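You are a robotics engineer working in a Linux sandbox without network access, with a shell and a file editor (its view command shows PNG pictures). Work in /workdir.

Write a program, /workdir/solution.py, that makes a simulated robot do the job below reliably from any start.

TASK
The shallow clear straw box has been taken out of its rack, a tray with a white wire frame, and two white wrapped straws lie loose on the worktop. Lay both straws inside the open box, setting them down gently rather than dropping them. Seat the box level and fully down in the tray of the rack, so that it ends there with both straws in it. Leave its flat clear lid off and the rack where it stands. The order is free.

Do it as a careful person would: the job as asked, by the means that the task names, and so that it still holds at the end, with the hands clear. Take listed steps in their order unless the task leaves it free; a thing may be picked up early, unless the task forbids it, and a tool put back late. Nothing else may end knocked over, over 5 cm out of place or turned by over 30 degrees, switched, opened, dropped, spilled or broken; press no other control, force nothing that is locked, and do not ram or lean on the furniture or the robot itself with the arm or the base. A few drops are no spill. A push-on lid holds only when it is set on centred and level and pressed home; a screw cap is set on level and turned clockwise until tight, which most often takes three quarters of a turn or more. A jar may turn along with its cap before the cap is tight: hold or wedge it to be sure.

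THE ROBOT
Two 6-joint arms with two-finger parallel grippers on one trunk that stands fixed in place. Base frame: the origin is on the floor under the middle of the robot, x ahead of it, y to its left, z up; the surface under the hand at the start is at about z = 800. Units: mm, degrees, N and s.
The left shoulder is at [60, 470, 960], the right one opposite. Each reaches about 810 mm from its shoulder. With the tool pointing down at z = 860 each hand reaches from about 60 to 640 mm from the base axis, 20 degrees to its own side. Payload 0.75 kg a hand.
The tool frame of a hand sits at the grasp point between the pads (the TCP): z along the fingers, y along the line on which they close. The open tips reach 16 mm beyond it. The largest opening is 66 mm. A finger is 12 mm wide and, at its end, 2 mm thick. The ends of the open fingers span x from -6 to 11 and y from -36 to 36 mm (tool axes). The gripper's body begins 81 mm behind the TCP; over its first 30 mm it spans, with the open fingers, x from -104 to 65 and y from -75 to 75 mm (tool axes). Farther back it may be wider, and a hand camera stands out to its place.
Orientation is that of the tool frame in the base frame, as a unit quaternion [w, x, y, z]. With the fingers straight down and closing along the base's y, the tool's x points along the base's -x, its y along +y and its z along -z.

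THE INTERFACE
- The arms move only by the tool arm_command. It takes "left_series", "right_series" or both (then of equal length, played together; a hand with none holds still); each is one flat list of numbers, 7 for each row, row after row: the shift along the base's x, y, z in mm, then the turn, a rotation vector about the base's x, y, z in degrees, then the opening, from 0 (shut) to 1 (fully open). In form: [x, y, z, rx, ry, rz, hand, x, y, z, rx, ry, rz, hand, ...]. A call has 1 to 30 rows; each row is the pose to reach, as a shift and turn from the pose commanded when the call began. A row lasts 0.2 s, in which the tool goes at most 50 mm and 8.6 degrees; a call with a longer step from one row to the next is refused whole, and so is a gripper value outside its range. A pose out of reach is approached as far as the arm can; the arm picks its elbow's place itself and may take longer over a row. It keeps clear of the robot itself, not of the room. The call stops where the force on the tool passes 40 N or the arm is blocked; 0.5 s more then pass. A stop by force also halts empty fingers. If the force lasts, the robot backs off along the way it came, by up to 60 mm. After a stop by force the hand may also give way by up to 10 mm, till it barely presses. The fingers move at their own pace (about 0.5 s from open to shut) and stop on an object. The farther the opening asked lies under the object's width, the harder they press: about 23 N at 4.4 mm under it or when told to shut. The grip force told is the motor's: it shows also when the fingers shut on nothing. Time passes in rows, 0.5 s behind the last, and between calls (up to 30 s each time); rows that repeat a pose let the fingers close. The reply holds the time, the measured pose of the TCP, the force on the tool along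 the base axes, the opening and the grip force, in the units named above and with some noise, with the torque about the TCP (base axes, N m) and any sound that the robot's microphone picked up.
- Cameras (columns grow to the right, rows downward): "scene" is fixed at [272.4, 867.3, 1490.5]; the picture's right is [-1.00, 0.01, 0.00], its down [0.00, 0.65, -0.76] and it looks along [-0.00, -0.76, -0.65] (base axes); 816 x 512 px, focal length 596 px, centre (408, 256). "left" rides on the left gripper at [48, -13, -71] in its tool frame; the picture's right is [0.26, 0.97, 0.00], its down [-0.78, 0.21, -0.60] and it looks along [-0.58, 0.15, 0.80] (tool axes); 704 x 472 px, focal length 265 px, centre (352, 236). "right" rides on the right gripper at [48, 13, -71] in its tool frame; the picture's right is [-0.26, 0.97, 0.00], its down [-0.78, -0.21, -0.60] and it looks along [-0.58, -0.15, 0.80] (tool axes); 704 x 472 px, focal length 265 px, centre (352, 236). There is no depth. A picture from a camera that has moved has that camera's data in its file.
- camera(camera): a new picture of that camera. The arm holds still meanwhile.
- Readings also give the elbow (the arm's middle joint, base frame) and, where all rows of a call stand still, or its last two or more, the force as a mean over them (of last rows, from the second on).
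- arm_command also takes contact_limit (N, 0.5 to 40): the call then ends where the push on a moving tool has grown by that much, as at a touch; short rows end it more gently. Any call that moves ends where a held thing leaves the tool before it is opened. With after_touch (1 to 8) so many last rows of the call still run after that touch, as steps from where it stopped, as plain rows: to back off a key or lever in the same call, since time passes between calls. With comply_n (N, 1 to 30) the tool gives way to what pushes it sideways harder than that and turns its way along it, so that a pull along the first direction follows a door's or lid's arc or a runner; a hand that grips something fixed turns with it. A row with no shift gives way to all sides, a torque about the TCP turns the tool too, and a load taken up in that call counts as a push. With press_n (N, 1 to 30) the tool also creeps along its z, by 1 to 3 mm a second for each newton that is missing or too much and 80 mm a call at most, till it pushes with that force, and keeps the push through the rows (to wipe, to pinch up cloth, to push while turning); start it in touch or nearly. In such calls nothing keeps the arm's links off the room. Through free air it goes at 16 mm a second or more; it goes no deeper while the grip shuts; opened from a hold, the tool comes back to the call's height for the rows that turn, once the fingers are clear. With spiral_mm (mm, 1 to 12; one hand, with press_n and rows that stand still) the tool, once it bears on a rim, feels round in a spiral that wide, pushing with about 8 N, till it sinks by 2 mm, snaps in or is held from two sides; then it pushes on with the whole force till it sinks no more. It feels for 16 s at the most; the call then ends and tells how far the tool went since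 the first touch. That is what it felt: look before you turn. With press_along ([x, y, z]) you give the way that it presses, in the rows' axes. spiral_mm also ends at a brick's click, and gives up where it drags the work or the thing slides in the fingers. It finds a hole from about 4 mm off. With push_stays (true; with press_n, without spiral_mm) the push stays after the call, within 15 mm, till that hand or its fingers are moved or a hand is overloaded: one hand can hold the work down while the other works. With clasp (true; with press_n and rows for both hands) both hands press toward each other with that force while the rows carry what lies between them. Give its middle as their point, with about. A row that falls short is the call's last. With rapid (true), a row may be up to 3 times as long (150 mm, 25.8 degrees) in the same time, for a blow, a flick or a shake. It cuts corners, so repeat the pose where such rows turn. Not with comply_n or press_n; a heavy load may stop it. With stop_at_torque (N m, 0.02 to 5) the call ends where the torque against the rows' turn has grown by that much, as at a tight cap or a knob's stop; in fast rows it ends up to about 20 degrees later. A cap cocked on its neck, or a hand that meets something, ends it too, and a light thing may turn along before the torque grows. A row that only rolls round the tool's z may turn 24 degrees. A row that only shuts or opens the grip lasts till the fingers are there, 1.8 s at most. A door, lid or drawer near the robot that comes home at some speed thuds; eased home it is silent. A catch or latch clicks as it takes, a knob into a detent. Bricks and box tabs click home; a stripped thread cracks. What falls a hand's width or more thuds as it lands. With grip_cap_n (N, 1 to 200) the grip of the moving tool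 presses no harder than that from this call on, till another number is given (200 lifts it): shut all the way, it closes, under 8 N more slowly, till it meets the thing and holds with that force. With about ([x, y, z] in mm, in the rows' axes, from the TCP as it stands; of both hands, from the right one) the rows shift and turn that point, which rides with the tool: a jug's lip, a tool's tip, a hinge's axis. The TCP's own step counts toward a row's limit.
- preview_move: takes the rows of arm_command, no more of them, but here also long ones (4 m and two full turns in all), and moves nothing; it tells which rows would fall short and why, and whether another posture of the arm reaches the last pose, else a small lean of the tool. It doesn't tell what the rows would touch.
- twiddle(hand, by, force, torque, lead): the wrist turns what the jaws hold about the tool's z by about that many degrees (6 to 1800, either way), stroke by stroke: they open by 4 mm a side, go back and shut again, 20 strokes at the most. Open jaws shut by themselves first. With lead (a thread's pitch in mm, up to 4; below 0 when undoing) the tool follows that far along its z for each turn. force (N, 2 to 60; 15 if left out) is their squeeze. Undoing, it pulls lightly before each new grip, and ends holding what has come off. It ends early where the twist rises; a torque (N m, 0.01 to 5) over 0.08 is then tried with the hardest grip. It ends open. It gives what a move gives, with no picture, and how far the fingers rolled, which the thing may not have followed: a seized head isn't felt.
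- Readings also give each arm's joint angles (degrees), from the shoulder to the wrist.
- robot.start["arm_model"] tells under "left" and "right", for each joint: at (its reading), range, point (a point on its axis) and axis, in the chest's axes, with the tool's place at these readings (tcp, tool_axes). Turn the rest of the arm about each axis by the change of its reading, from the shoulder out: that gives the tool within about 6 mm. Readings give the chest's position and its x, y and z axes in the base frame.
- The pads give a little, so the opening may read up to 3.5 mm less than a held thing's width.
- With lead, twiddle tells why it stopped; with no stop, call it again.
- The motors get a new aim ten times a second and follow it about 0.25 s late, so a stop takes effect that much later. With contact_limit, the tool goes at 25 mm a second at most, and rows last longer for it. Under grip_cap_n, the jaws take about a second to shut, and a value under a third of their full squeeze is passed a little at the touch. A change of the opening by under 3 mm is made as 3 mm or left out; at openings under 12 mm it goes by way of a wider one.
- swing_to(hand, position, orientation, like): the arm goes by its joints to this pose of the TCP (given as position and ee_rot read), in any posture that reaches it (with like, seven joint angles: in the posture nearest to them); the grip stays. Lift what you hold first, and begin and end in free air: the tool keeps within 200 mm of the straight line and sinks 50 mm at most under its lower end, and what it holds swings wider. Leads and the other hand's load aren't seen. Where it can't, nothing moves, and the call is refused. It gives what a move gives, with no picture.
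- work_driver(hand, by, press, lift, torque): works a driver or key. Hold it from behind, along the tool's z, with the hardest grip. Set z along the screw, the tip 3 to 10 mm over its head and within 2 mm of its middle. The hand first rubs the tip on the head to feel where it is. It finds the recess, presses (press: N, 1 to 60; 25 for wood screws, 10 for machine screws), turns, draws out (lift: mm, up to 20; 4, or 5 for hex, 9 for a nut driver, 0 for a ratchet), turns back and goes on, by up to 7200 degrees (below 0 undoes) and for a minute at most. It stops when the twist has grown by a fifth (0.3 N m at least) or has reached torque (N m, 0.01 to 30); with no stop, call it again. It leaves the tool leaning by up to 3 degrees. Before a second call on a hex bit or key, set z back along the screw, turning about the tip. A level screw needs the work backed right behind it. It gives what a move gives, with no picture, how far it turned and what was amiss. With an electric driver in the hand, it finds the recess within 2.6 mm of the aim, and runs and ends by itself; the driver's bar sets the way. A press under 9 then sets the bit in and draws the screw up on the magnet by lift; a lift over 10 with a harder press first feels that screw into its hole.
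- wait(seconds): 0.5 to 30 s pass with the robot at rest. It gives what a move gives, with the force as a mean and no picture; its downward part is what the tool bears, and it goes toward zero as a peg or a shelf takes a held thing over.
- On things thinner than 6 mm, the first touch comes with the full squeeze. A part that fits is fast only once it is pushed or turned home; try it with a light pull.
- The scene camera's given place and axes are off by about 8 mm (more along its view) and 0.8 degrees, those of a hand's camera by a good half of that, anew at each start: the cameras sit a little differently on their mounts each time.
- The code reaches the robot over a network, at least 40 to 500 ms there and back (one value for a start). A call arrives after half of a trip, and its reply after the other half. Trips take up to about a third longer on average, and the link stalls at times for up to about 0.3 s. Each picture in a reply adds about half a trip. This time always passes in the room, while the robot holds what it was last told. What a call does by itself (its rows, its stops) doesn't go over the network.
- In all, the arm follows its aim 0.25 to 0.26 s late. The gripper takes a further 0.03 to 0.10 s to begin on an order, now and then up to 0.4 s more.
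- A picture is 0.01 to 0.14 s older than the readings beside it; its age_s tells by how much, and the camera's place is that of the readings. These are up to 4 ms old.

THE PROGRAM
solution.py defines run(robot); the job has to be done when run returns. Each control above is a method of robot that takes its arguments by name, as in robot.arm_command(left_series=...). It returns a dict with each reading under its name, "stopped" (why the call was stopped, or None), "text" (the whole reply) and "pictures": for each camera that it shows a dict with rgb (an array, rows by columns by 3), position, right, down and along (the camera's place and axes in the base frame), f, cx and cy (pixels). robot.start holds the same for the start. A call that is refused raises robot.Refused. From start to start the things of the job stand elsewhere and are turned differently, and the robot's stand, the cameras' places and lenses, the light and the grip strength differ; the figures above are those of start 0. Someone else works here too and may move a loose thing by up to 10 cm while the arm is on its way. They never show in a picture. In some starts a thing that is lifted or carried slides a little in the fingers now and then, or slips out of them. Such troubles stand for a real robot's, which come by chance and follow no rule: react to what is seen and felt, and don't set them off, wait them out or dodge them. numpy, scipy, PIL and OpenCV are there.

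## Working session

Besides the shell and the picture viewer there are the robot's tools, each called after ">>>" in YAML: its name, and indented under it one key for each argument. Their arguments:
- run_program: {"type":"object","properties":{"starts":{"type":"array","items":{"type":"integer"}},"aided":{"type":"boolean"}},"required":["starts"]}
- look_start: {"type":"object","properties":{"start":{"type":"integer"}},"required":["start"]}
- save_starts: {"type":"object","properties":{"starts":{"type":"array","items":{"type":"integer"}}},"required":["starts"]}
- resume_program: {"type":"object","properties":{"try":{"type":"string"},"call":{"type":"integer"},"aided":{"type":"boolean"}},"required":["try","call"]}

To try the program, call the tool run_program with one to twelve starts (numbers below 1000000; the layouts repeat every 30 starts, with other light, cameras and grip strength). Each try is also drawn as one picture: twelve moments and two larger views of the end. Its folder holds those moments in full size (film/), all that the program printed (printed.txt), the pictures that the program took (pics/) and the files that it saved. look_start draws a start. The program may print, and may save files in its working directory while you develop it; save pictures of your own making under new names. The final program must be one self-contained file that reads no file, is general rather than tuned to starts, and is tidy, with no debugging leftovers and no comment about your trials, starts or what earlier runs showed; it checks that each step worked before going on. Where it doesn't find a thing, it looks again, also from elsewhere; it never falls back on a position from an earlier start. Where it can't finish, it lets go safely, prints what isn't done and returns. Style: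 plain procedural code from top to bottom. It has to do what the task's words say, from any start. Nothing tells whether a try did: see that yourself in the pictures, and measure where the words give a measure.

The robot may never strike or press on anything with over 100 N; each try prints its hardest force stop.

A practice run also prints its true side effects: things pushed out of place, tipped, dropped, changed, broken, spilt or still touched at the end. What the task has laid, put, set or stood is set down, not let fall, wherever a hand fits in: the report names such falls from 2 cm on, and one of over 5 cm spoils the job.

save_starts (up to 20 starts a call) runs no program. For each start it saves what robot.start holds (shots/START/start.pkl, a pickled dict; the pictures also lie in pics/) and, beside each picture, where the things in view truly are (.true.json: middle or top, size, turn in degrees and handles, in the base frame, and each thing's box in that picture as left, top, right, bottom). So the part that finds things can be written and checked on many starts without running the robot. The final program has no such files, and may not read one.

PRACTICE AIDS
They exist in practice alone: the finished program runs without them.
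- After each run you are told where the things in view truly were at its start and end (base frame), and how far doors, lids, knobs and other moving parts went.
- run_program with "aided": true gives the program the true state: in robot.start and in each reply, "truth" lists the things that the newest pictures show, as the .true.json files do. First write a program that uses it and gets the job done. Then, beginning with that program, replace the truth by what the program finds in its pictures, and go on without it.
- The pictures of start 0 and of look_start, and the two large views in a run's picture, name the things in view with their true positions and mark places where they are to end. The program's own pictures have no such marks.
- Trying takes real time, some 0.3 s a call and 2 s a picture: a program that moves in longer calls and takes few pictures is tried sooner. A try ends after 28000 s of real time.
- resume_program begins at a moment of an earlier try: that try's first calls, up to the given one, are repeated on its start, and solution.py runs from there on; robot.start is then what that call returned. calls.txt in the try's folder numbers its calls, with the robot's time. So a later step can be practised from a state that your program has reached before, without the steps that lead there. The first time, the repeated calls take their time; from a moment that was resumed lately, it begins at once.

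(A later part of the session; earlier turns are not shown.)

```bash
cd /workdir && head -150 runs/008_start15/trace.txt | cut -c1-220
```

```text
#1 move l [ 247.6  142.8 1080.    -0.1    0.3    0.6] err [ 0.6  0.1 -0.4 -0.  -0.1  0. ]  F [-0.8, 2.1, -5.3] op 66.0 t 2.6
#2 move r [ 271.  -222.2 1126.1   -0.     0.3   -0.5] err [-0.1  0.2 -0.6 -0.  -0.   0. ]  F [2.1, 3.6, 2.2] op 66.0 t 5.2
#3 move l [ 230.  400. 1090.  -55.  -15.    0.] err [-0.9  1.3  5.4  0.4 -0.1 -1.7]  F [2.2, -2.5, 0.3] op 66.0 t 9.2
#4 move r [ 230. -400. 1090.   55.  -15.    0.] err [-1.5 -2.   4.1  0.1 -0.2  1.3]  F [0.8, -1.6, -1.4] op 66.0 t 12.8
#7 LOOK 0 ['scene', 'left', 'right'] hunt ['rack', 'box', 'first straw', 'second straw'] 17.1s
     rack   seen [ 340.9 -293.2  799.6   93.3    0.1    0.1]  332 330 328 8 13 2 329 195 297 ERR [-2.  -1.2 -0.4  0.3  0. ]
     box    seen [288.2 -96.1 800.3  78.9  -0.5  -0.3]  88 88 11 11 9 21 -13 -20 -24 ERR [-1.  -2.2  0.3 -1.1  0. ]
     first  seen [413.1 233.4 799.8 102.6  -0.    0. ]  90 90 90 90 83 82 37 ERR [ 0.1 -0.6 -0.2 -0.4  0. ]
     second seen [347.1  88.3 800.2  71.5   0.   -0.3]  64 84 83 83 83 82 34 ERR [-0.9 -0.7  0.2 -0.5  0. ]
CHOOSE first straw ('3.7', 'left', array([ 0. , 10.4, 14.6, 90. , 30. , -0. ]), array([ 285.5, -109.8,  803.2,   58.9,   -0.6,   -0.1])) 0.1s
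#8 move l [ 373.7  206.8  938.9 -167.4   30.    -0.1] err [-10.6  -8.6  -1.2  -2.3  -0.3  -1. ]  F [3.4, -6.0, 0.4] op 66.0 t 35.3
#10 LOOK 1 ['left', 'scene'] hunt ['first straw'] 0.9s
     rack   seen [ 344.6 -291.4  799.5   93.2    0.1    0.1]  t218/1.0 ERR [ 1.6  0.7 -0.5  0.2  0. ]
     box    seen [291.9 -94.1 800.2  78.6  -0.8  -0.3]  t71/1.0 ERR [ 2.8 -0.4  0.2 -1.4  0. ]
     first  seen [417.4 234.7 800.  102.5  -0.    0.1]  t67/1.0 55 45 32 55 55 55 ERR [ 4.4  0.7 -0.  -0.5  0. ]
     second seen [351.4  90.1 800.4  71.6   0.   -0.5]  t62/1.0 ERR [ 3.4  1.1  0.4 -0.4  0. ]
#11 move l [ 407.3  232.5  859.6 -167.6   29.9   -0. ] err [-4.2  1.1 -1.2 -0.2 -0.7 -0.1]  F [2.4, -2.9, -1.3] op 66.0 t 39.2
#13 LOOK 2 ['left', 'scene'] hunt ['first straw'] 0.9s
     rack   seen [ 344.4 -290.9  799.5   93.1    0.2    0.1]  t222/1.0 ERR [ 1.4  1.1 -0.5  0.1  0. ]
     box    seen [291.8 -93.6 800.2  78.5  -0.9  -0.3]  t74/1.0 ERR [ 2.7  0.1  0.2 -1.5  0. ]
     first  seen [418.  235.2 800.  102.3  -0.    0.1]  t61/0.9 45 47 44 28 17 31 ERR [ 5.1  1.2 -0.  -0.7  0. ]
     second seen [351.4  90.5 800.4  71.7  -0.   -0.6]  t42/1.0 ERR [ 3.4  1.5  0.4 -0.3  0. ]
#14 fingers l 30 -> 29.9 0.2 [ 403.1  233.   858.5 -168.1   29.6   -0.3]
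#15 move l [ 407.9  232.9  841.6 -167.7   29.9   -0.1] err [ 0.8 -1.4  2.6  0.3  0.1  0.8]  F [3.5, -4.0, -0.7] op 29.9 t 43.4
#16 move l [ 407.9  232.9  841.6 -167.7   29.9   -0.1] err [-1.1  0.5 -2.2 -0.5 -0.3 -0.7]  F [3.3, -4.7, -2.0] op 29.9 t 45.2
#17 move l [ 407.9  232.9  841.6 -167.7   29.9   -0.1] err [ 0.6 -1.2  1.6  0.2  0.2  0.3]  F [0.9, -0.5, -0.8] op 29.9 t 47.0
#18 move l [ 407.9  232.9  821.3 -167.7   29.9   -0.1] err [-2.5  0.9 -1.6 -0.2 -0.5  0.2]  F [-1.2, 2.5, -2.4] op 29.9 t 49.1
#19 move l [ 407.9  232.9  814.6 -167.7   29.9   -0.1] err [ 1.4 -0.3  1.   0.1  0.   0.1] touch F [0.7, 0.9, -1.1] op 29.9 t 51.1
#20 fingers l 0 -> 8.5 5.8 [ 409.3  232.6  815.8 -167.4   30.     0.1]
#21 move l [ 409.3  232.6  869.9 -167.4   30.     0.1] err [ 4.   0.5  1.8  0.4  0.7 -0.1]  F [-0.8, 0.7, -2.8] op 8.5 t 57.3
#22 move l [ 281.2 -102.9  869.9 -212.1   30.    -1.1] err [ 1.2  2.3 -9.8  0.2  0.1 -1.9]  F [-4.9, 17.1, -3.9] op 8.5 t 62.3
#23 move l [ 281.2 -102.9  869.9 -212.1   30.    -1.1] err [ 1.5 -0.5  1.3  0.   0.4  0.2]  F [0.0, 1.0, -2.4] op 8.5 t 64.2
#24 move l [ 281.2 -102.9  869.9 -212.1   30.    -1.1] err [ 0.2  0.   1.   0.3 -0.2  0.1]  F [-1.4, 4.2, -2.4] op 8.5 t 66.0
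#26 LOOK 3 ['left', 'scene'] hunt ['box'] 1.2s
     rack   seen [ 344.5 -291.   799.5   93.2    0.2    0.1]  t228/1.0 ERR [ 1.5  1.  -0.5  0.2  0. ]
     box    seen [292.  -94.1 800.3  78.4  -0.9  -0.2]  t40/0.7 40 13 32 22 18 ERR [ 2.9 -0.4  0.3 -1.6  0. ]
     first  ---- [ 287.9 -106.1  853.5   58.7   -1.     0.5] left t3/0.3 ERR [-3.1  5.8 -2.5 -0.3  1. ]
     second seen [351.   90.6 800.3  71.8  -0.   -0.6]  t45/1.0 ERR [ 3.   1.6  0.3 -0.2  0. ]
#27 move l [ 281.6 -103.5  869.5 -212.1   29.9   -1.1] err [ 0.4 -0.5  2.  -0.2  0.3 -0. ]  F [-2.6, 9.5, -2.3] op 8.5 t 69.1
#28 move l [ 281.6 -103.5  869.5 -212.1   29.9   -1.1] err [-0.8 -0.1 -1.3  0.4 -0.2  0.2]  F [4.1, -14.7, 2.0] op 8.5 t 71.0
#29 move l [ 281.6 -103.5  828.6 -212.1   29.9   -1.1] err [-1.4  2.4 -3.8 -0.4 -0.5 -0.3]  F [-2.3, 12.1, -3.5] op 8.5 t 73.4
#30 move l [ 281.6 -103.5  828.6 -212.1   29.9   -1.1] err [-0.1 -1.9  3.1 -0.1  0.1  0.3]  F [-0.5, -1.8, -0.3] op 8.5 t 75.3
#31 move l [ 281.6 -103.5  828.6 -212.1   29.9   -1.1] err [ 0.6  1.   0.1  0.3  0.1 -0.1]  F [1.5, -4.5, -0.8] op 8.5 t 77.2
#32 move l [ 281.6 -103.5  817.1 -212.1   29.9   -1.1] err [-0.3  0.5 -0.9 -0.2  0.  -0.1] touch F [1.0, -2.8, -0.4] op 8.5 t 79.3
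#33 fingers l 22 -> 21.4 0.0 [ 281.3 -103.2  816.6 -212.1   29.9   -1.2]
#34 move l [ 281.3 -103.2  880.  -212.1   29.9   -1.2] err [ 0.3 -2.1 -2.6 -0.1  0.2 -0. ]  F [2.6, -6.7, -1.6] op 21.4 t 83.6
#35 move l [ 254.1  -78.9  942.6 -212.3   30.1   -1.2] err [0.9 0.5 3.6 0.3 0.2 0.2]  F [2.2, -10.6, 1.6] op 21.4 t 86.1
#36 fingers l 66.0 -> 66.0 0.0 [ 255.   -78.3  946.2 -212.    30.3   -1.2]
#38 LOOK 4 ['left', 'scene'] hunt ['first straw'] 0.8s
     rack   seen [ 341.9 -289.3  799.5   93.     0.2    0.2]  t250/1.0 ERR [-1.1  2.7 -0.5  0.   0. ]
     box    seen [289.8 -90.9 800.   78.8  -0.8  -0.2]  t133/1.0 ERR [ 0.7  2.8  0.  -1.2  0. ]
     first  seen [ 292.3 -110.1  804.3   57.9   -1.1   -1.2]  t45/1.0 38 37 27 31 39 33 ERR [ 0.2  3.9  0.3 -1.1  0. ]
     second seen [350.4  92.4 800.3  71.5  -0.   -0.5]  t47/1.0 ERR [ 2.4  3.4  0.3 -0.5  0. ]
CHOOSE second straw ('2.5', 'left', array([ 0. , 10.4, 14.6, 90. , 30. , -0. ]), array([ 287.1, -104.7,  802.8,   58.8,   -0.9,    0.1])) 0.1s
#39 move l [ 302.1   91.   938.5 -198.5   30.5   -0. ] err [-4.   3.   1.8 -0.2 -0.2  0.5]  F [1.8, -5.1, -0.2] op 66.0 t 92.0
#41 LOOK 5 ['left', 'scene'] hunt ['second straw'] 0.7s
     rack   seen [ 342.  -289.3  799.5   93.     0.2    0.2]  t229/1.0 ERR [-1.   2.8 -0.5 -0.   0. ]
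     box    seen [289.9 -91.  800.   79.   -0.7  -0.2]  t134/1.0 ERR [ 0.8  2.8 -0.  -1.   0. ]
     first  seen [ 292.2 -109.7  803.7   58.3   -3.    -1. ] box t43/1.0 ERR [ 0.   4.2 -0.3 -0.7  0. ]
     second seen [350.6  92.4 800.3  71.5  -0.   -0.6]  t75/1.0 63 63 63 63 62 62 ERR [ 2.6  3.4  0.3 -0.5  0. ]
#42 move l [ 340.5   95.7  859.8 -198.5   30.6   -0. ] err [-2.6  1.8 -0.3 -0.  -0.7  0.1]  F [-1.0, 4.6, -2.7] op 66.0 t 95.4
#44 LOOK 6 ['left', 'scene'] hunt ['second straw'] 0.6s
     rack   seen [ 341.7 -289.3  799.5   93.     0.2    0.3]  t223/1.0 ERR [-1.3  2.7 -0.5  0.   0. ]
     box    seen [289.5 -91.4 799.9  78.8  -0.7  -0.1]  t72/1.0 ERR [ 0.4  2.4 -0.1 -1.2  0. ]
     first  seen [ 291.6 -110.1  803.7   58.    -3.8   -1. ] box t23/1.0 ERR [-0.6  3.7 -0.3 -1.   0. ]
     second seen [350.2  92.3 800.4  71.4  -0.   -0.6]  t75/1.0 63 61 54 62 62 62 ERR [ 2.1  3.3  0.4 -0.6  0. ]
#45 fingers l 30 -> 29.9 0.2 [ 338.3   97.8  860.3 -198.4   29.8    0.4]
#46 move l [ 340.1   95.6  841.9 -198.6   30.6   -0. ] err [-2.5  0.4 -1.7 -0.2 -0.5  0.3]  F [-2.4, 3.1, -2.0] op 29.9 t 99.4
#47 move l [ 340.1   95.6  841.9 -198.6   30.6   -0. ] err [ 0.8  0.3  1.1  0.1  0.1 -0.1]  F [-3.8, 9.2, -2.7] op 29.9 t 101.1
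#48 move l [ 340.1   95.6  821.6 -198.6   30.6   -0. ] err [-1.5  0.9 -1.3 -0.  -0.4  0. ]  F [-2.4, 6.5, -2.5] op 29.9 t 103.3
#49 move l [ 340.1   95.6  814.9 -198.6   30.6   -0. ] err [ 0.2 -1.1  1.6  0.1  0.3  0.3] touch F [-1.3, 2.7, 0.0] op 29.9 t 105.3
#50 move l [ 340.1   95.6  813.3 -198.6   30.6   -0. ] err [ 0.9 -1.8  2.5 -0.2  0.4  0.1] touch F [1.6, -3.5, -0.8] op 29.9 t 107.0
#51 fingers l 0 -> 10.5 5.6 [ 340.7   93.5  815.6 -198.5   30.9    0.3]
#52 move l [ 340.7   93.5  869.3 -198.5   30.9    0.3] err [ 3.7 -1.9  1.6  0.   0.8 -0.3]  F [2.8, -6.1, -1.2] op 10.5 t 113.1
#53 move l [ 278.8 -100.6  869.4 -211.6   30.2   -0.4] err [ 2.9  0.6 -8.3  0.4  0.4 -1. ]  F [-3.7, 16.7, -3.3] op 10.5 t 116.7
#54 move l [ 278.8 -100.6  869.4 -211.6   30.2   -0.4] err [-0.2 -0.7  1.6 -0.1  0.1  0. ]  F [0.4, -2.4, -1.8] op 10.5 t 118.4
#56 LOOK 7 ['left', 'scene'] hunt ['box'] 1.1s
     rack   seen [ 341.6 -289.5  799.5   93.     0.3    0.3]  t233/1.0 ERR [-1.4  2.6 -0.5  0.   0. ]
     box    seen [289.8 -91.5 799.9  78.8  -0.7  -0.1]  t34/0.7 6 35 14 13 ERR [ 0.8  2.3 -0.1 -1.2  0. ]
     first  seen [ 292.1 -109.7  803.9   58.6   -5.1   -1.1] box t25/1.0 ERR [-0.   4.1 -0.2 -0.4  0. ]
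     second seen [ 286.  -107.5  854.6   56.7    1.7    1.4] left t13/0.5 ERR [-2.9  3.5 -3.4 -2.3  0. ]
#57 move l [ 278.3  -98.6  868.3 -211.1   31.4   -3.4] err [ 1.   0.4 -1.8  0.2 -0.2 -0.1]  F [-2.0, 6.3, -2.9] op 10.5 t 121.7
#58 move l [ 278.3  -98.6  868.3 -211.1   31.4   -3.4] err [ 0.5 -0.2  3.3  0.2  0.2  0.4]  F [0.0, 2.1, -1.7] op 10.5 t 123.4
#59 move l [ 278.3  -98.6  868.3 -211.1   31.4   -3.4] err [-0.7  0.1 -4.2 -0.3 -0.2 -0.5]  F [-0.9, 7.5, -3.7] op 10.5 t 125.2
#61 LOOK 8 ['left', 'scene'] hunt [] 1.1s
     rack   seen [ 341.6 -289.4  799.5   93.     0.3    0.3]  t232/1.0 ERR [-1.4  2.6 -0.5  0.   0. ]
     box    seen [289.9 -91.3 800.   78.7  -0.6  -0.1]  t41/0.8 27 8 39 20 18 ERR [ 0.8  2.5 -0.  -1.3  0. ]
     first  seen [ 292.  -109.6  803.7   59.    -6.4   -1.2] box t27/0.9 ERR [-0.2  4.1 -0.3  0.   0. ]
     second seen [ 284.2 -104.8  846.3   57.9   -0.    -0. ] left t18/0.3 ERR [-4.8  4.2 -6.7 -3.1  3. ]
#62 move l [ 280.8  -99.1  870.5 -211.1   31.    -4.6] err [-0.7 -0.5 -0.  -0.3  0.  -0.1]  F [1.0, -2.2, -2.9] op 10.5 t 128.3
#64 LOOK 9 ['left', 'scene'] hunt [] 1.1s
     rack   seen [ 341.6 -289.4  799.5   93.     0.3    0.3]  t233/1.0 ERR [-1.4  2.6 -0.5  0.   0. ]
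     box    seen [289.9 -91.2 800.   78.6  -0.6  -0.1]  t52/0.7 8 29 37 25 18 ERR [ 0.8  2.6 -0.  -1.4  0. ]
     first  seen [ 292.1 -109.4  803.6   59.1   -7.7   -1.2] box t38/1.0 ERR [-0.1  4.3 -0.4  0.1  0. ]
     second seen [ 285.1 -106.   853.1   57.7   -0.1   -0. ] left t14/0.3 ERR [-5.9  3.  -7.9 -4.3  4. ]
#65 move l [ 282.   -99.   871.5 -210.9   30.8   -5.3] err [-0.  -0.2  1.5  0.5  0.2  0.4]  F [-3.9, 16.3, -5.1] op 10.5 t 131.3
#66 move l [ 282.   -99.   830.4 -210.9   30.8   -5.3] err [-0.6  1.6 -1.7 -0.3 -0.5 -0.1]  F [-2.2, 8.6, -3.9] op 10.5 t 133.9
#67 move l [ 282.   -99.   818.9 -210.9   30.8   -5.3] err [ 0.6  0.5  1.6 -0.   0.1 -0.1] touch F [-3.7, 16.1, -2.7] op 10.5 t 136.1
#68 fingers l 22 -> 21.6 0.1 [ 282.7  -98.9  820.8 -210.8   31.    -5.2]
#69 move l [ 282.7  -98.9  880.  -210.8   31.    -5.2] err [ 1.7 -1.6  2.4  0.3  0.7  0.1]  F [2.4, -8.7, -0.4] op 21.6 t 140.1
#70 move l [ 246.1  -79.8  942.2 -210.4   31.8   -5.1] err [-0.4 -0.4  2.4  0.2 -0.   0.2]  F [-0.6, -5.5, -0.3] op 21.6 t 142.5
#71 fingers l 66.0 -> 66.0 0.1 [ 245.9  -80.7  944.8 -210.3   31.8   -4.8]
#73 LOOK 10 ['left', 'scene'] hunt ['second straw'] 0.8s
     rack   seen [ 341.8 -289.4  799.4   93.     0.3    0.1]  t251/1.0 ERR [-1.2  2.6 -0.6  0.   0. ]
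     box    seen [290.2 -91.2 799.8  78.9  -0.6  -0.3]  t177/1.0 ERR [ 1.1  2.6 -0.2 -1.1  0. ]
     first  seen [ 293.2 -109.1  803.6   59.    -7.8   -1.3] box t44/1.0 ERR [ 1.   4.6 -0.4  0.   0. ]
     second seen [279.5 -88.  803.4  57.   -0.    0. ]  t33/0.7 36 13 33 7 11 34 ERR [-17.5  15.   -0.6  -1.    0. ]
   route r least 0.31 0.9s
   route r least 0.31 0.8s
CHOOSE box ('6.8', 'right', array([ 29.5, -87.7,  34. ,  -0. ,  15. ,   0. ]), array([ 341.7, -286.4,  803.3,   93. ,    0.3,    0.1])) 1.7s
CHOOSE box ('4.1', 'left', array([58.7,  3. , 35. , 90. , -0. ,  0. ]), array([424.2,  34.2, 800. ,  64.1,   0. ,   0. ])) 0.3s
#74 move l [310.4  -7.8 992.1 -75.8 -10.9   0. ] err [ 5.   0.1  1.2  1.1 -1.9  0. ]  F [-2.3, 4.1, -2.1] op 66.0 t 154.0
#76 LOOK 11 ['left', 'scene'] hunt ['box'] 1.2s
     rack   seen [ 342.1 -289.2  799.4   92.9    0.3    0. ]  t328/1.0 ERR [-0.9  2.8 -0.6 -0.1  0. ]
     box    seen [290.  -90.6 799.6  79.2  -0.5  -0.3]  t157/1.0 147 146 146 143 143 28 ERR [ 0.9  3.3 -0.4 -0.8  0. ]
     first  seen [ 293.3 -108.6  803.6   59.    -7.9   -1.3] box t50/1.0 ERR [ 1.   5.1 -0.5  0.   0. ]
     second seen [279.5 -87.8 803.5  56.8   0.   -0.1] box t43/0.6 ERR [-17.5  15.2  -0.5  -1.2   0. ]
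#77 move l [ 297.8  -32.6  873.1 -190.8    0.3   -0.5] err [-2.1  2.4 -9.1 -0.2 -0.7 -2.6]  F [-2.4, 4.5, -3.7] op 66.0 t 161.7
#79 LOOK 12 ['left', 'scene'] hunt ['box'] 1.1s
     rack   seen [ 341.7 -289.1  799.4   93.     0.3    0.1]  t223/1.0 ERR [-1.2  3.  -0.6  0.   0. ]
     box    seen [289.5 -90.5 799.7  79.3  -0.5  -0.3]  t51/0.7 54 53 14 24 47 15 ERR [ 0.4  3.4 -0.3 -0.7  0. ]
     first  seen [ 292.9 -108.2  803.6   59.2   -8.4   -1.3] box t23/0.7 ERR [ 0.6  5.4 -0.4  0.2  0. ]
     second seen [278.6 -87.7 803.4  56.9  -0.   -0.2] box t27/0.7 ERR [-18.4  15.3  -0.6  -1.1   0. ]
#80 fingers l 28 -> 28.1 0.1 [ 296.5  -32.6  865.7 -191.    -0.2   -2.9]
#81 move l [ 297.2  -32.5  857.9 -190.7    0.3   -0.5] err [ 0.9 -0.6  5.4  0.1  0.5  0.8]  F [1.5, -3.4, -1.4] op 28.1 t 166.0
#82 move l [ 297.2  -32.5  857.9 -190.7    0.3   -0.5] err [-0.2  1.1 -1.6  0.1 -0.3 -0.3]  F [-0.1, 0.7, -2.3] op 28.1 t 167.8
#83 move l [ 297.2  -32.5  857.9 -190.7    0.3   -0.5] err [ 0.2 -0.8 -0.8  0.1  0.2  0.1]  F [-1.6, 1.2, -2.7] op 28.1 t 169.5
#84 move l [ 297.2  -32.5  835.1 -190.7    0.3   -0.5] err [-0.7  0.4  3.3 -0.  -0.  -0.1]  F [-7.5, 15.1, -3.5] op 28.1 t 171.8
#85 move l [ 297.2  -32.5  835.1 -190.7    0.3   -0.5] err [ 0.4  0.3 -2.2 -0.  -0.1 -0.1]  F [-0.6, 0.7, -2.0] op 28.1 t 173.6
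#86 move l [ 297.2  -32.5  835.1 -190.7    0.3   -0.5] err [ 1.  -0.6  5.3 -0.   0.4  0.4]  F [-6.2, 15.1, -2.4] op 28.1 t 175.3
#87 fingers l 0 -> 2.0 33.3 [ 298.2  -33.3  840.7 -190.7    0.7   -0. ]
#88 move l [ 298.2  -33.3  871.  -190.7    0.7   -0. ] err [-0.7 -0.7 -4.7  0.  -0.4 -0.3]  F [6.5, -12.2, 0.3] op 2.0 t 179.7
#89 move l [ 448.2   88.2  870.6 -205.9    0.4    0.4] err [-0.1  3.  -2.8 -0.2  0.1 -0.8]  F [0.1, 0.4, -2.8] op 2.0 t 183.3
#90 move l [ 448.2   88.2  870.6 -205.9    0.4    0.4] err [-0.5 -0.9  0.  -0.1 -0.   0.1]  F [-3.9, 3.4, -4.1] op 2.0 t 185.0
#91 move r [ 390.2  -95.7 1010.3   40.2  -21.     0. ] err [-11.    9.   -8.2   1.   -0.2  -0.1]  F [5.8, 5.7, 1.2] op 66.0 t 190.0
#94 LOOK 13 ['left', 'right', 'scene'] hunt ['rack'] 2.5s
     rack   seen [ 341.4 -288.9  799.3   93.     0.3    0.2]  t222/1.0 8 -5 8 205 205 204 ERR [-1.6  3.1 -0.7  0.   0. ]
     box    seen [421.   33.3 832.6  64.2   0.9  -0.3] left t102/0.8 ERR [-0.9  2.7  1.6 -0.8  1. ]
     first  seen [419.8  15.5 836.9  44.1  -6.8  -1.8] box t32/1.0 ERR [-0.6  3.3  1.9  1.1  1. ]
     second seen [412.1  39.  836.5  42.    1.2  -0.7] box t28/0.7 ERR [-14.9  18.1   1.5   0.    1. ]
#95 move l [ 449.6   87.4  871.3 -206.2    0.1   -0.1] err [ 0.2  0.2  1.8 -0.   0.2  0. ]  F [-14.5, 12.8, -6.1] op 2.0 t 194.6
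#96 move l [ 449.6   87.4  851.2 -206.2    0.1   -0.1] err [-0.9  0.8 -2.2  0.2 -0.   0.1]  F [-5.9, 5.3, -2.6] op 2.0 t 196.8
#97 move l [ 449.6   87.4  839.7 -206.2    0.1   -0.1] err [ 1.1 -0.4  2.6  0.2  0.2 -0.1] touch F [-7.8, 7.2, -3.8] op 2.0 t 199.0
#98 fingers l 16 -> 16.0 0.1 [ 450.8   87.1  842.6 -206.     0.4   -0.2]
#99 move l [ 450.8   87.1  880.  -206.     0.4   -0.2] err [ 2.  -2.1  4.2 -0.   0.5  0.1]  F [9.3, -7.7, 1.3] op 16.0 t 202.6
#101 move l [ 404.4   92.4 1010.4  -33.5   -1.4    0. ] err [ 0.1 -1.8 -2.2 -0.  -1.2 -1.8]  F [-4.6, 4.4, -5.3] op 16.0 t 211.4
#102 fingers l 66.0 -> 66.0 0.1 [ 404.3   90.7 1009.   -33.5   -2.6   -1.8]
#104 LOOK 14 ['left', 'scene'] hunt ['box'] 1.7s
     rack   seen [ 341.5 -288.9  799.2   93.     0.3    0.2]  t225/1.0 ERR [-1.5  3.2 -0.8  0.   0. ]
     box    seen [428.3  35.1 800.2  64.1  -0.3   0.1]  t113/1.0 127 120 119 93 53 125 ERR [ 2.3  3.   0.2 -0.9  0. ]
```

View /workdir/runs/008_start15/film.png

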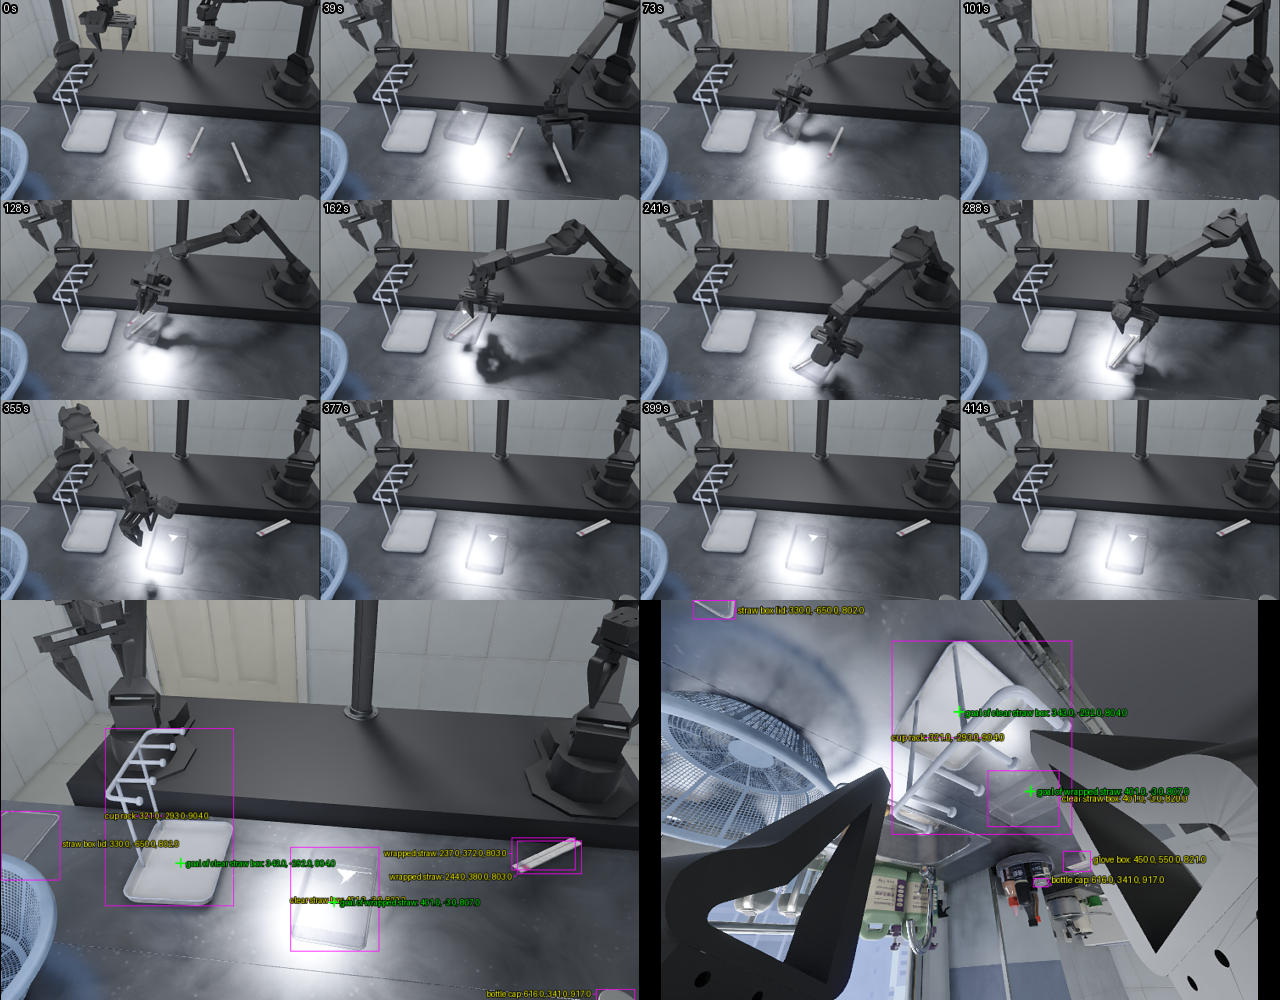

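```bash
cd /workdir && sed -n 150,270p runs/008_start15/trace.txt | cut -c1-200
```

```text
     box    seen [428.3  35.1 800.2  64.1  -0.3   0.1]  t113/1.0 127 120 119 93 53 125 ERR [ 2.3  3.   0.2 -0.9  0. ]
     first  seen [426.9  16.9 804.1  43.5  -7.5  -0.9] box t47/1.0 ERR [2.6 4.7 0.1 0.5 0. ]
     second seen [419.   41.6 804.3  41.8   0.2  -0.1] box t43/0.7 ERR [-12.   19.6   0.3  -0.2   0. ]
   route r least 0.31 0.8s
CHOOSE box ('5.4', 'right', array([-58.7, -22. ,  35. ,  90. ,  -0. ,   0. ]), array([ 341.4, -285.8,  803.2,  -87. ,   -0.3,   -0.2])) 0.9s
CHOOSE box ('3.2', 'left', array([ 58.7,  -3. ,  35. , -90. ,  -0. ,   0. ]), array([398. ,  -0.6, 800. ,  85.1,   0. ,   0. ])) 0.3s
#105 move r [ 230. -400. 1090.   55.  -15.    0.] err [-1.2 -2.8  6.8 -0.5 -0.1  0.4]  F [-0.1, 2.3, -3.8] op 66.0 t 221.0
#106 move l [ 408.9   90.6 1004.6  -25.9    0.1    0.3] err [-0.1 -0.5 -0.8  0.1  0.1  0. ]  F [2.1, -2.0, -0.2] op 66.0 t 223.0
#108 LOOK 15 ['left', 'scene'] hunt ['box'] 1.7s
     rack   seen [ 341.5 -288.8  799.2   93.     0.2    0.2]  t223/1.0 ERR [-1.5  3.2 -0.8  0.   0. ]
     box    seen [428.2  35.2 800.1  64.1  -0.3   0.1]  t120/1.0 106 106 105 91 46 107 ERR [ 2.2  3.1  0.1 -0.9  0. ]
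     first  seen [427.   16.9 804.2  43.3  -7.2  -0.8] box t40/1.0 ERR [2.7 4.7 0.1 0.3 0. ]
     second seen [418.8  41.9 804.3  41.8   0.3  -0.3] box t47/0.7 ERR [-12.2  19.9   0.3  -0.2   0. ]
#109 move l [456.6  86.5 873.4 -25.9   0.1   0.3] err [-1.6  2.  -0.3 -0.4  0.1  0.2]  F [-12.2, 10.7, -4.9] op 66.0 t 227.9
#111 LOOK 16 ['left', 'scene'] hunt ['box'] 1.6s
     rack   seen [ 341.5 -288.8  799.2   93.     0.2    0.2]  t223/1.0 ERR [-1.5  3.2 -0.8  0.   0. ]
     box    seen [428.1  35.2 800.1  64.1  -0.2   0.2]  t33/0.6 19 11 11 11 17 ERR [ 2.2  3.1  0.1 -0.9  0. ]
     first  seen [427.1  16.7 804.1  43.2  -7.1  -0.8] box t13/0.4 ERR [2.8 4.5 0.1 0.2 0. ]
     second ---- [418.7  41.9 804.3  41.8   0.3  -0.3] box t9/0.2 ERR [-12.3  19.9   0.3  -0.2   0. ]
#112 fingers l 28 -> 28.1 0.0 [455.4  88.  871.5 -26.3  -0.    0.3]
#113 move l [456.6  86.5 858.1 -25.9   0.2   0.2] err [ 0.4 -0.8 -0.6 -0.1 -0.3 -0.3]  F [5.9, -5.7, -1.3] op 28.1 t 232.8
#114 move l [456.6  86.5 835.3 -25.9   0.2   0.2] err [-1.4  1.8 -4.5  0.   0.4  0.2]  F [-3.4, 2.3, -5.0] op 28.1 t 235.0
#115 move l [456.6  86.5 835.3 -25.9   0.2   0.2] err [ 1.2 -1.3  5.   0.1 -0.5 -0.1]  F [9.2, -7.1, -0.7] op 28.1 t 236.7
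#116 move l [456.6  86.5 835.3 -25.9   0.2   0.2] err [-0.4  0.2 -0.2  0.   0.2  0.1]  F [10.2, -10.8, -0.2] op 28.1 t 238.7
#117 fingers l 0 -> 2.0 32.9 [456.4  86.3 835.3 -25.9   0.1   0.2]
#118 move l [456.4  86.3 865.2 -25.9   0.1   0.2] err [ 0.6 -0.7  0.6  0.  -0.3 -0. ]  F [16.5, -15.6, 0.8] op 2.0 t 243.1
#119 move l [406.   57.7 865.   -4.9  -0.1   0. ] err [-0.8 -1.9  0.5 -0.2 -0.4 -0.1]  F [-2.5, 1.3, -3.1] op 2.0 t 245.4
#120 move l [406.   57.7 865.   -4.9  -0.1   0. ] err [ 0.7  1.7  0.6  0.1 -0.1  0.3]  F [7.0, -7.6, 0.2] op 2.0 t 247.3
#121 move l [406.   57.7 865.   -4.9  -0.1   0. ] err [ 0.1 -1.3  1.4  0.1 -0.2 -0.2]  F [9.2, -9.9, 2.0] op 2.0 t 249.1
#122 move r [ 394.7 -149.2  980.6  102.7  -34.8    0. ] err [-8.6  4.1 -7.6 -0.3  1.1  1.6]  F [3.1, 0.5, 0.0] op 66.0 t 254.6
#125 LOOK 17 ['left', 'right', 'scene'] hunt ['rack'] 2.4s
     rack   seen [ 341.2 -288.7  799.2   93.     0.3    0.2]  t129/0.6 -9 -20 112 112 67 ERR [-1.8  3.3 -0.8 -0.   0. ]
     box    seen [395.3  -3.9 831.4  85.2   0.2  -0.5] left t102/0.7 ERR [-0.9  1.2  0.4 -0.8  0. ]
     first  seen [400.8 -20.6 835.8  64.1  -6.6  -1.4] box t28/1.0 ERR [-1.5  3.1  0.8  0.1  0. ]
     second seen [384.4  -0.7 835.3  63.1   0.4  -1. ] box t25/0.6 ERR [-20.6  11.4   0.3   0.1   0. ]
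#126 move l [408.3  58.5 864.7  -5.    0.4   0. ] err [-0.8  1.9 -3.9 -0.1  0.5  0.3]  F [8.0, -7.5, -0.6] op 2.0 t 259.1
#127 move l [408.3  58.5 864.7  -5.    0.4   0. ] err [ 1.1 -1.   2.1 -0.1 -0.3 -0.2]  F [-3.3, 3.8, -3.4] op 2.0 t 260.8
#128 move l [408.3  58.5 864.7  -5.    0.4   0. ] err [-0.8  1.2 -0.7 -0.1  0.2  0.3]  F [-12.8, 14.5, -4.1] op 2.0 t 262.6
#129 move l [408.3  58.5 844.7  -5.    0.4   0. ] err [-0.4  0.2 -2.5  0.2  0.2  0. ]  F [4.3, -4.0, -2.2] op 2.0 t 264.6
#130 move l [408.3  58.5 833.2  -5.    0.4   0. ] err [ 0.2 -0.1  2.4  0.1 -0.2 -0.1] touch F [-11.2, 12.4, -3.4] op 2.0 t 266.7
#131 fingers l 16 -> 16.0 0.0 [407.9  58.  836.1  -4.9   0.4  -0.1]
#132 move l [407.9  58.  880.   -4.9   0.4  -0.1] err [ 1.6 -1.2  6.7 -0.  -0.5 -0.5]  F [6.1, -7.6, 2.2] op 16.0 t 270.3
#133 move l [ 362.3   69.5 1001.    -4.9   -0.2   -0.6] err [ 0.5 -2.1 -0.4 -0.1  0.1  0.2]  F [-1.6, 2.0, -3.2] op 16.0 t 273.1
#134 fingers l 66.0 -> 66.0 0.0 [ 362.9   67.5 1000.7   -5.    -0.1   -0.4]
#136 LOOK 18 ['left', 'scene'] hunt ['box'] 2.0s
     rack   seen [ 340.1 -288.8  799.2   93.     0.2    0.2]  t132/0.6 ERR [-2.9  3.2 -0.8 -0.   0. ]
     box    seen [402.7   0.2 797.5  84.9   0.1   2.4]  t78/1.0 72 68 57 29 41 59 ERR [ 4.6  2.1 -2.5 -1.1  0. ]
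     first  seen [384.2   6.3 803.   63.6  -0.2   0.7] box t12/1.0 30 26 18 27 27 27 ERR [-22.8  15.2  -1.    0.6   0. ]
     second ---- [392.1   3.4 801.9  62.8   1.4   1.7] box t0/0.3 ERR [-14.8  12.4  -2.1  -0.2   0. ]
CHOOSE first straw ('1.8', 'left', array([ -0. ,   1.2,  17.2, -90. , -15. ,   0. ]), array([402.9,   0.2, 800.5,  64.9,   0.9,   2.2])) 0.1s
#137 move r [ 230. -400. 1090.   55.  -15.    0.] err [ 1.8 -1.1  4.3 -0.2 -1.2 -0.3]  F [-0.4, 3.3, -4.7] op 66.0 t 282.2
#138 move l [371.   68.1 949.  -11.1  -1.5   0. ] err [-0.6  1.  -4.5 -0.   0.5  0.1]  F [2.0, -2.8, -2.3] op 66.0 t 284.4
#140 LOOK 19 ['left', 'scene'] hunt ['first straw'] 0.8s
     rack   seen [ 340.2 -288.8  799.2   93.     0.2    0.2]  t223/1.0 ERR [-2.8  3.2 -0.8 -0.   0. ]
     box    seen [403.1   0.5 797.7  84.7  -0.2   2.4]  t66/1.0 ERR [ 4.9  2.4 -2.3 -1.3  0. ]
     first  seen [384.6   6.2 803.3  63.7  -0.5   0.9]  t38/1.0 28 28 28 ERR [-22.3  15.2  -0.7   0.7   0. ]
     second ---- [392.5   3.8 802.2  62.6   1.2   1.8] box t0/0.6 ERR [-14.4  12.8  -1.8  -0.4   0. ]
#141 move l [383.8   6.5 865.5 -26.4 -14.1   0.5] err [-2.1  2.1 -1.4 -0.3  0.4 -0. ]  F [-8.6, 11.6, -3.7] op 66.0 t 287.9
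#143 LOOK 20 ['left', 'scene'] hunt ['first straw'] 2.8s
     rack   seen [ 340.1 -288.8  799.2   93.     0.2    0.2]  t223/1.0 ERR [-2.9  3.2 -0.8 -0.   0. ]
     box    ---- [403.3   0.6 798.   84.7  -0.2   2.3]  t17/0.6 28 21 22 39 34 31 ERR [ 5.1  2.4 -2.  -1.3  0. ]
     first  seen [385.5   5.8 803.8  63.5  -0.5   0.6]  t37/0.7 27 19 18 24 22 3 ERR [-21.5  14.8  -0.2   0.5   0. ]
     second seen [558.2 -45.1 824.3  -1.2   0.4  -0.2] box t-1/0.7 21 15 23 2 ERR [151.2 -36.1  20.3 -64.2   0. ]
#144 fingers l 30 -> 29.9 0.0 [382.3   8.  864.5 -26.6 -13.8   0.5]
#145 move l [384.5   6.1 848.1 -26.6 -14.4   0.6] err [ 0.4  0.6  1.8  0.2 -0.1 -0. ]  F [-8.6, 13.4, -4.3] op 29.9 t 294.2
#146 move l [384.5   6.1 827.8 -26.6 -14.4   0.6] err [-0.4  0.2 -0.8  0.1 -0.1  0. ]  F [-6.4, 9.2, -4.2] op 29.9 t 296.4
#147 move l [384.5   6.1 821.1 -26.6 -14.4   0.6] err [ 0.3 -2.   1.8 -0.3 -0.4 -0.2] touch F [-1.6, 5.1, -3.3] op 29.9 t 298.4
#148 move l [384.5   6.1 819.3 -26.6 -14.4   0.6] err [-0.3 -1.3  0.6 -0.  -0.2 -0. ] touch F [2.6, -4.9, -2.4] op 29.9 t 300.3
#149 fingers l 0 -> 19.6 6.4 [384.4   4.7 820.8 -26.6 -14.5   0.4]
#150 fingers l 20 -> 19.6 6.5 [384.4   4.6 820.9 -26.7 -14.6   0.4]
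#151 move l [384.4   4.6 880.  -26.7 -14.6   0.4] err [ 0.  -2.6  5.   0.1 -0.4 -0.4]  F [0.3, -0.5, -0.6] op 19.6 t 310.6
#152 move l [ 230.  400. 1090.  -55.  -15.    0.] err [ 1.2  3.2 13.4  0.2 -0.2 -0.5]  F [3.0, -1.9, 2.5] op 19.6 t 316.6
#153 fingers l 66.0 -> 65.6 0.1 [ 231.1  402.8 1103.8  -54.8  -15.3   -0.4]
#156 LOOK 21 ['scene', 'left', 'right'] hunt ['rack', 'box', 'first straw', 'second straw'] 6.9s
     rack   seen [ 340.1 -288.4  799.1   93.1    0.2    0.2]  t412/1.0 393 393 393 196 395 9 395 394 204 ERR [-2.9  3.6 -0.9  0.1  0. ]
     box    seen [397.3  -0.6 800.1  85.9   0.1   0.2]  t117/1.0 -5 23 14 146 145 165 169 162 62 ERR [-3.6  2.4  0.1 -0.1  0. ]
     first  seen [476.  -29.  803.5 175.4  -0.1   0.4]  t-26/0.9 -27 0 -31 18 22 22 23 31 -6 ERR [ 239.  -401.     3.5  -39.6    0. ]
     second seen [572.9  10.9 847.2  -0.3   0.1  -1.1] box t-25/1.0 -17 30 -1 12 15 2 -2 -5 ERR [ 335.9 -361.    47.2  -35.3    0. ]
   route r least 0.75 0.9s
CHOOSE first straw ('6.8', 'right', array([ -0. ,   1.2,  17.2, -90. , -15. ,   0. ]), array([398.3,  13.3, 803. , 105.9,   0. ,   0.3])) 1.0s
#157 move r [471.1 -82.9 947.9  32.9  -5.    0. ] err [-9.8  8.3 -9.4  0.8 -0.2 -0.6]  F [-10.2, -10.3, -5.3] op 66.0 t 332.5
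#159 LOOK 22 ['right', 'scene'] hunt ['first straw'] 2.1s
     rack   seen [ 340.6 -288.3  799.    93.     0.1    0.2]  t199/0.9 ERR [-2.4  3.7 -1.   0.   0. ]
     box    seen [397.3  -0.4 800.2  86.1   0.1   0.2]  t54/0.8 49 42 -6 45 31 47 ERR [-3.6  2.6  0.2  0.1  0. ]
     first  ---- [476.3 -28.9 803.5 175.4  -0.1   0.4]  t-7/0.8 -2 8 8 4 ERR [ 239.3 -400.9    3.5  -39.6    0. ]
     second seen [573.1  11.9 847.2   0.1  -0.2  -1. ]  t27/1.0 ERR [ 336.1 -360.    47.2  -34.9    0. ]
#160 move r [ 230. -400. 1090.   55.  -15.    0.] err [-0.3 -1.8 13.1  0.1 -0.5 -0. ]  F [0.6, -1.9, -1.3] op 66.0 t 341.4
#163 LOOK 23 ['scene', 'left', 'right'] hunt ['rack', 'box', 'first straw', 'second straw'] 6.6s
     rack   seen [ 340.3 -288.3  799.    93.1    0.1    0.2]  t399/1.0 359 359 358 -32 4 -41 378 376 197 ERR [-2.7  3.7 -1.   0.1  0. ]
     box    seen [397.3  -0.4 800.3  86.    0.    0.3]  t196/1.0 33 1 75 182 182 182 180 173 47 ERR [-3.6  2.6  0.3 -0.   0. ]
     first  seen [476.6 -28.9 803.5 175.6  -0.1   0.6]  t31/1.0 -17 24 -24 30 30 24 15 1 18 ERR [ 239.6 -400.9    3.5  -39.4    0. ]
     second seen [573.4  12.4 847.4   0.   -0.2  -1.2]  t51/1.0 20 -18 13 20 12 4 7 1 -1 ERR [ 336.4 -359.6   47.4  -35.     0. ]
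CHOOSE first straw ('7.3', 'right', array([ -0. ,  -9.7,  17.6, -90. , -30. ,  -0. ]), array([398.3,  13.5, 803.3, 106. ,  -0.1,   0.3])) 0.1s
#164 move r [461.4 -71.4 943.7  72.1 -10.6   0. ] err [ -9.5   7.4 -12.9   0.4   0.8   0.2]  F [-2.2, -2.4, -4.1] op 66.0 t 354.8
#166 LOOK 24 ['right', 'scene'] hunt ['first straw'] 0.8s
     rack   seen [ 340.5 -288.3  799.    93.     0.1    0.2]  t203/0.9 ERR [-2.5  3.7 -1.   0.   0. ]
     box    seen [397.3  -0.4 800.3  86.   -0.    0.3]  t86/0.7 ERR [-3.6  2.6  0.3  0.   0. ]
     first  seen [539.5  64.5 792.9  -0.6   0.1   0. ]  t-2/1.0 14 27 15 7 4 5 ERR [ 302.5 -307.5   -7.1  -35.6    0. ]
     second ---- [573.4  12.4 847.5   0.   -0.2  -1.2]  t0/0.6 ERR [ 336.3 -359.5   47.5  -35.     0. ]
CHOOSE first straw None 0.1s
#167 move r [ 230. -400. 1090.   55.  -15.    0.] err [ 0.3 -3.   9.1 -0.  -1.  -0.5]  F [4.0, 3.5, 1.2] op 66.0 t 362.4
#170 LOOK 25 ['scene', 'left', 'right'] hunt ['rack', 'box', 'first straw', 'second straw'] 6.9s
     rack   seen [ 340.1 -288.3  799.    93.1    0.1    0.2]  t415/1.0 396 396 396 213 397 -7 397 396 216 ERR [-2.9  3.7 -1.   0.1  0. ]
     box    seen [397.3  -0.5 800.3  86.   -0.    0.4]  t197/1.0 25 -5 10 183 183 182 180 172 70 ERR [-3.6  2.4  0.3 -0.   0. ]
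     first  seen [572.3 -39.3 847.4  -0.6   0.1   0.6]  t33/1.0 -9 -14 -10 28 17 27 11 47 8 ERR [ 335.4 -411.3   47.4  -35.6    0. ]
     second seen [485.6  15.7 796.1 175.2  -0.3   2.7]  t7/0.4 -27 -25 36 10 18 23 8 5 ERR [ 248.7 -356.2   -4.   -39.8    0. ]
CHOOSE first straw None 0.1s
#173 LOOK 26 ['scene', 'left', 'right'] hunt ['rack', 'box', 'first straw', 'second straw'] 6.7s
     rack   seen [ 340.2 -288.3  799.1   93.1    0.1    0.2]  t423/1.0 405 405 405 208 77 -11 405 405 212 ERR [-2.8  3.7 -0.9  0.1  0. ]
     box    seen [397.3  -0.6 800.3  85.9  -0.    0.4]  t199/1.0 27 -1 182 185 184 184 168 175 174 ERR [-3.6  2.4  0.3 -0.1  0. ]
     first  seen [572.6 -39.2 847.2  -0.8   0.1   1. ]  t65/1.0 22 -11 21 8 5 1 13 5 ERR [ 335.6 -411.2   47.2  -35.8    0. ]
     second seen [485.7  15.6 796.1 175.8  -0.5   2.1]  t49/1.0 -25 -3 -12 12 28 16 9 17 -1 ERR [ 248.7 -356.3   -3.9  -39.2    0. ]
CHOOSE first straw None 0.1s
#176 LOOK 27 ['scene', 'left', 'right'] hunt ['rack', 'box', 'first straw', 'second straw'] 7.2s
     rack   seen [ 340.3 -288.2  799.1   93.1    0.1    0.2]  t430/1.0 410 410 410 201 411 -14 410 410 206 ERR [-2.7  3.8 -0.9  0.1  0. ]
     box    seen [397.3  -0.6 800.3  85.9  -0.    0.4]  t200/1.0 24 -3 18 183 182 182 171 174 39 ERR [-3.5  2.4  0.3 -0.1  0. ]
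     first  seen [572.6 -38.8 847.1  -0.8   0.1   1. ]  t61/1.0 4 -15 44 2 7 9 14 21 8 ERR [ 335.6 -410.9   47.1  -35.8    0. ]
     second seen [485.6  15.9 796.1 175.7  -0.7   2. ]  t49/1.0 12 -30 24 21 19 13 21 8 ERR [ 248.7 -356.    -3.9  -39.3    0. ]
CHOOSE first straw None 0.1s
#179 LOOK 28 ['scene', 'left', 'right'] hunt ['rack', 'box', 'first straw', 'second straw'] 7.1s
     rack   seen [ 340.5 -288.2  799.1   93.     0.1    0.2]  t427/1.0 408 408 408 217 410 -18 408 408 216 ERR [-2.5  3.8 -0.9  0.   0. ]
```

```bash
cd /workdir && cat dev/tv2.py dev/sheet.py; ls runs/008_start15 runs/008_start15/pics | head -40; du -sh runs/008_start15
```

```text
import sys,time; sys.path.insert(0,'dev')
from sheet import load,truth,sheet
from vis0 import true_things
exec(open('src/a_head.py').read()+open('src/b_vision.py').read())
exec(open('dev/tv1.py').read().split('np.set_printoptions')[1].split('\n',1)[1].split('for st in')[0])
def drawfit(im,s,v,n,x,col,txt=''):
    e=outline(inv(camera_frame(s,v.camera,x))@place(s,n,x),EDGES[kind(n)])[0];e=e[e[...,2].min(1)>15];uv=pixels(v,e)
    for a,b in uv:
        a,b=a+(b-a)*.25,a+(b-a)*.75;cv2.line(im,(a*16).astype(int),(b*16).astype(int),col,1,cv2.LINE_AA,4)
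    if len(uv):cv2.putText(im,txt,uv[0,0].astype(int),0,.45,col,1,cv2.LINE_AA)
ims=[]
for st in map(int,sys.argv[1:]):
    d=load(st);T=true_things(truth(st));s=first_belief(SimpleNamespace(start=d));o=[]
    v=make_view(s,'scene',d['pictures']['scene']);im=d['pictures']['scene']['rgb'].copy();im[np.isnan(v.grey),2]=160
    for n in THINGS:
        F=seek(s,v,n,WORKTOP);E=[err(s,n,T,f.x) for f in F];ok=[norm(e[:2])<32 and abs(e[2])<3 for e in E]
        k=np.argmax([f.score for f in F]);f=F[k]
        drawfit(im,s,v,n,f.x,(0,255,0) if ok[k] else (255,0,0),'%d'%f.score)
        if n==STRAWS[1]:
            for g,b in zip(F,ok):
                if not b and g.score>20: drawfit(im,s,v,n,g.x,(255,160,0),'%d'%g.score)
        if ok[k]: s.x,s.P=f.x,f.P;mark_taken(s,v,n)
    ims.append(im)
sheet(ims,2,'dev/v.png',sys.argv[1:])
import sys, pickle, json, numpy as np
from PIL import Image, ImageDraw
def sheet(ims, cols, out, labels=None, scale=1.0):
    ims=[Image.fromarray(i) if isinstance(i,np.ndarray) else i for i in ims]
    ims=[i.resize((int(i.width*scale),int(i.height*scale)),Image.LANCZOS) if scale!=1 else i for i in ims]
    w=max(i.width for i in ims);h=max(i.height for i in ims)
    rows=(len(ims)+cols-1)//cols
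    S=Image.new('RGB',(w*cols,h*rows))
    for k,i in enumerate(ims):
        S.paste(i,((k%cols)*w,(k//cols)*h))
        if labels: ImageDraw.Draw(S).text(((k%cols)*w+4,(k//cols)*h+4),str(labels[k]),fill=(255,255,0))
    S.save(out)
def load(s): return pickle.load(open(f'/workdir/shots/{s}/start.pkl','rb'))
def truth(s,c='scene'): return json.load(open(f'/workdir/shots/{s}/pics/000_{c}.true.json'))['things']
def crop(rgb,box,pad=10,z=3):
    l,t,r,b=box; im=Image.fromarray(rgb).crop((l-pad,t-pad,r+pad,b+pad))
    return im.resize((im.width*z,im.height*z),Image.BICUBIC)
def proj(p,P):
    d=np.asarray(P,float)-p['position']; z=d@p['along']
    return np.stack([p['cx']+p['f']*(d@p['right'])/z,p['cy']+p['f']*(d@p['down'])/z],-1)
def ray(p,u,v): return p['along']+p['right']*(u-p['cx'])/p['f']+p['down']*(v-p['cy'])/p['f']
def Rz(a):
    a=np.radians(a);c,s=np.cos(a),np.sin(a);return np.array([[c,-s,0],[s,c,0],[0,0,1.]])
def rackpose(t):
    x=[x for x in t if x['name']=='cup rack' and 'top' in x][0]; return np.array([x['top'][0],x['top'][1],800.]),x['yaw']
runs/008_start15:
calls.txt
film
film.png
looks.pkl
pics
printed.txt
solution.py
trace.txt

runs/008_start15/pics:
000_left.json
000_left.png
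000_right.json
000_right.png
000_scene.json
000_scene.png
007_scene.json
007_scene.png
008_left.json
008_left.png
009_right.json
009_right.png
012_left.json
012_left.png
013_scene.json
013_scene.png
015_left.json
015_left.png
016_scene.json
016_scene.png
032_left.json
032_left.png
033_scene.json
033_scene.png
047_left.json
047_left.png
048_scene.json
048_scene.png
050_left.json
78M	runs/008_start15
```

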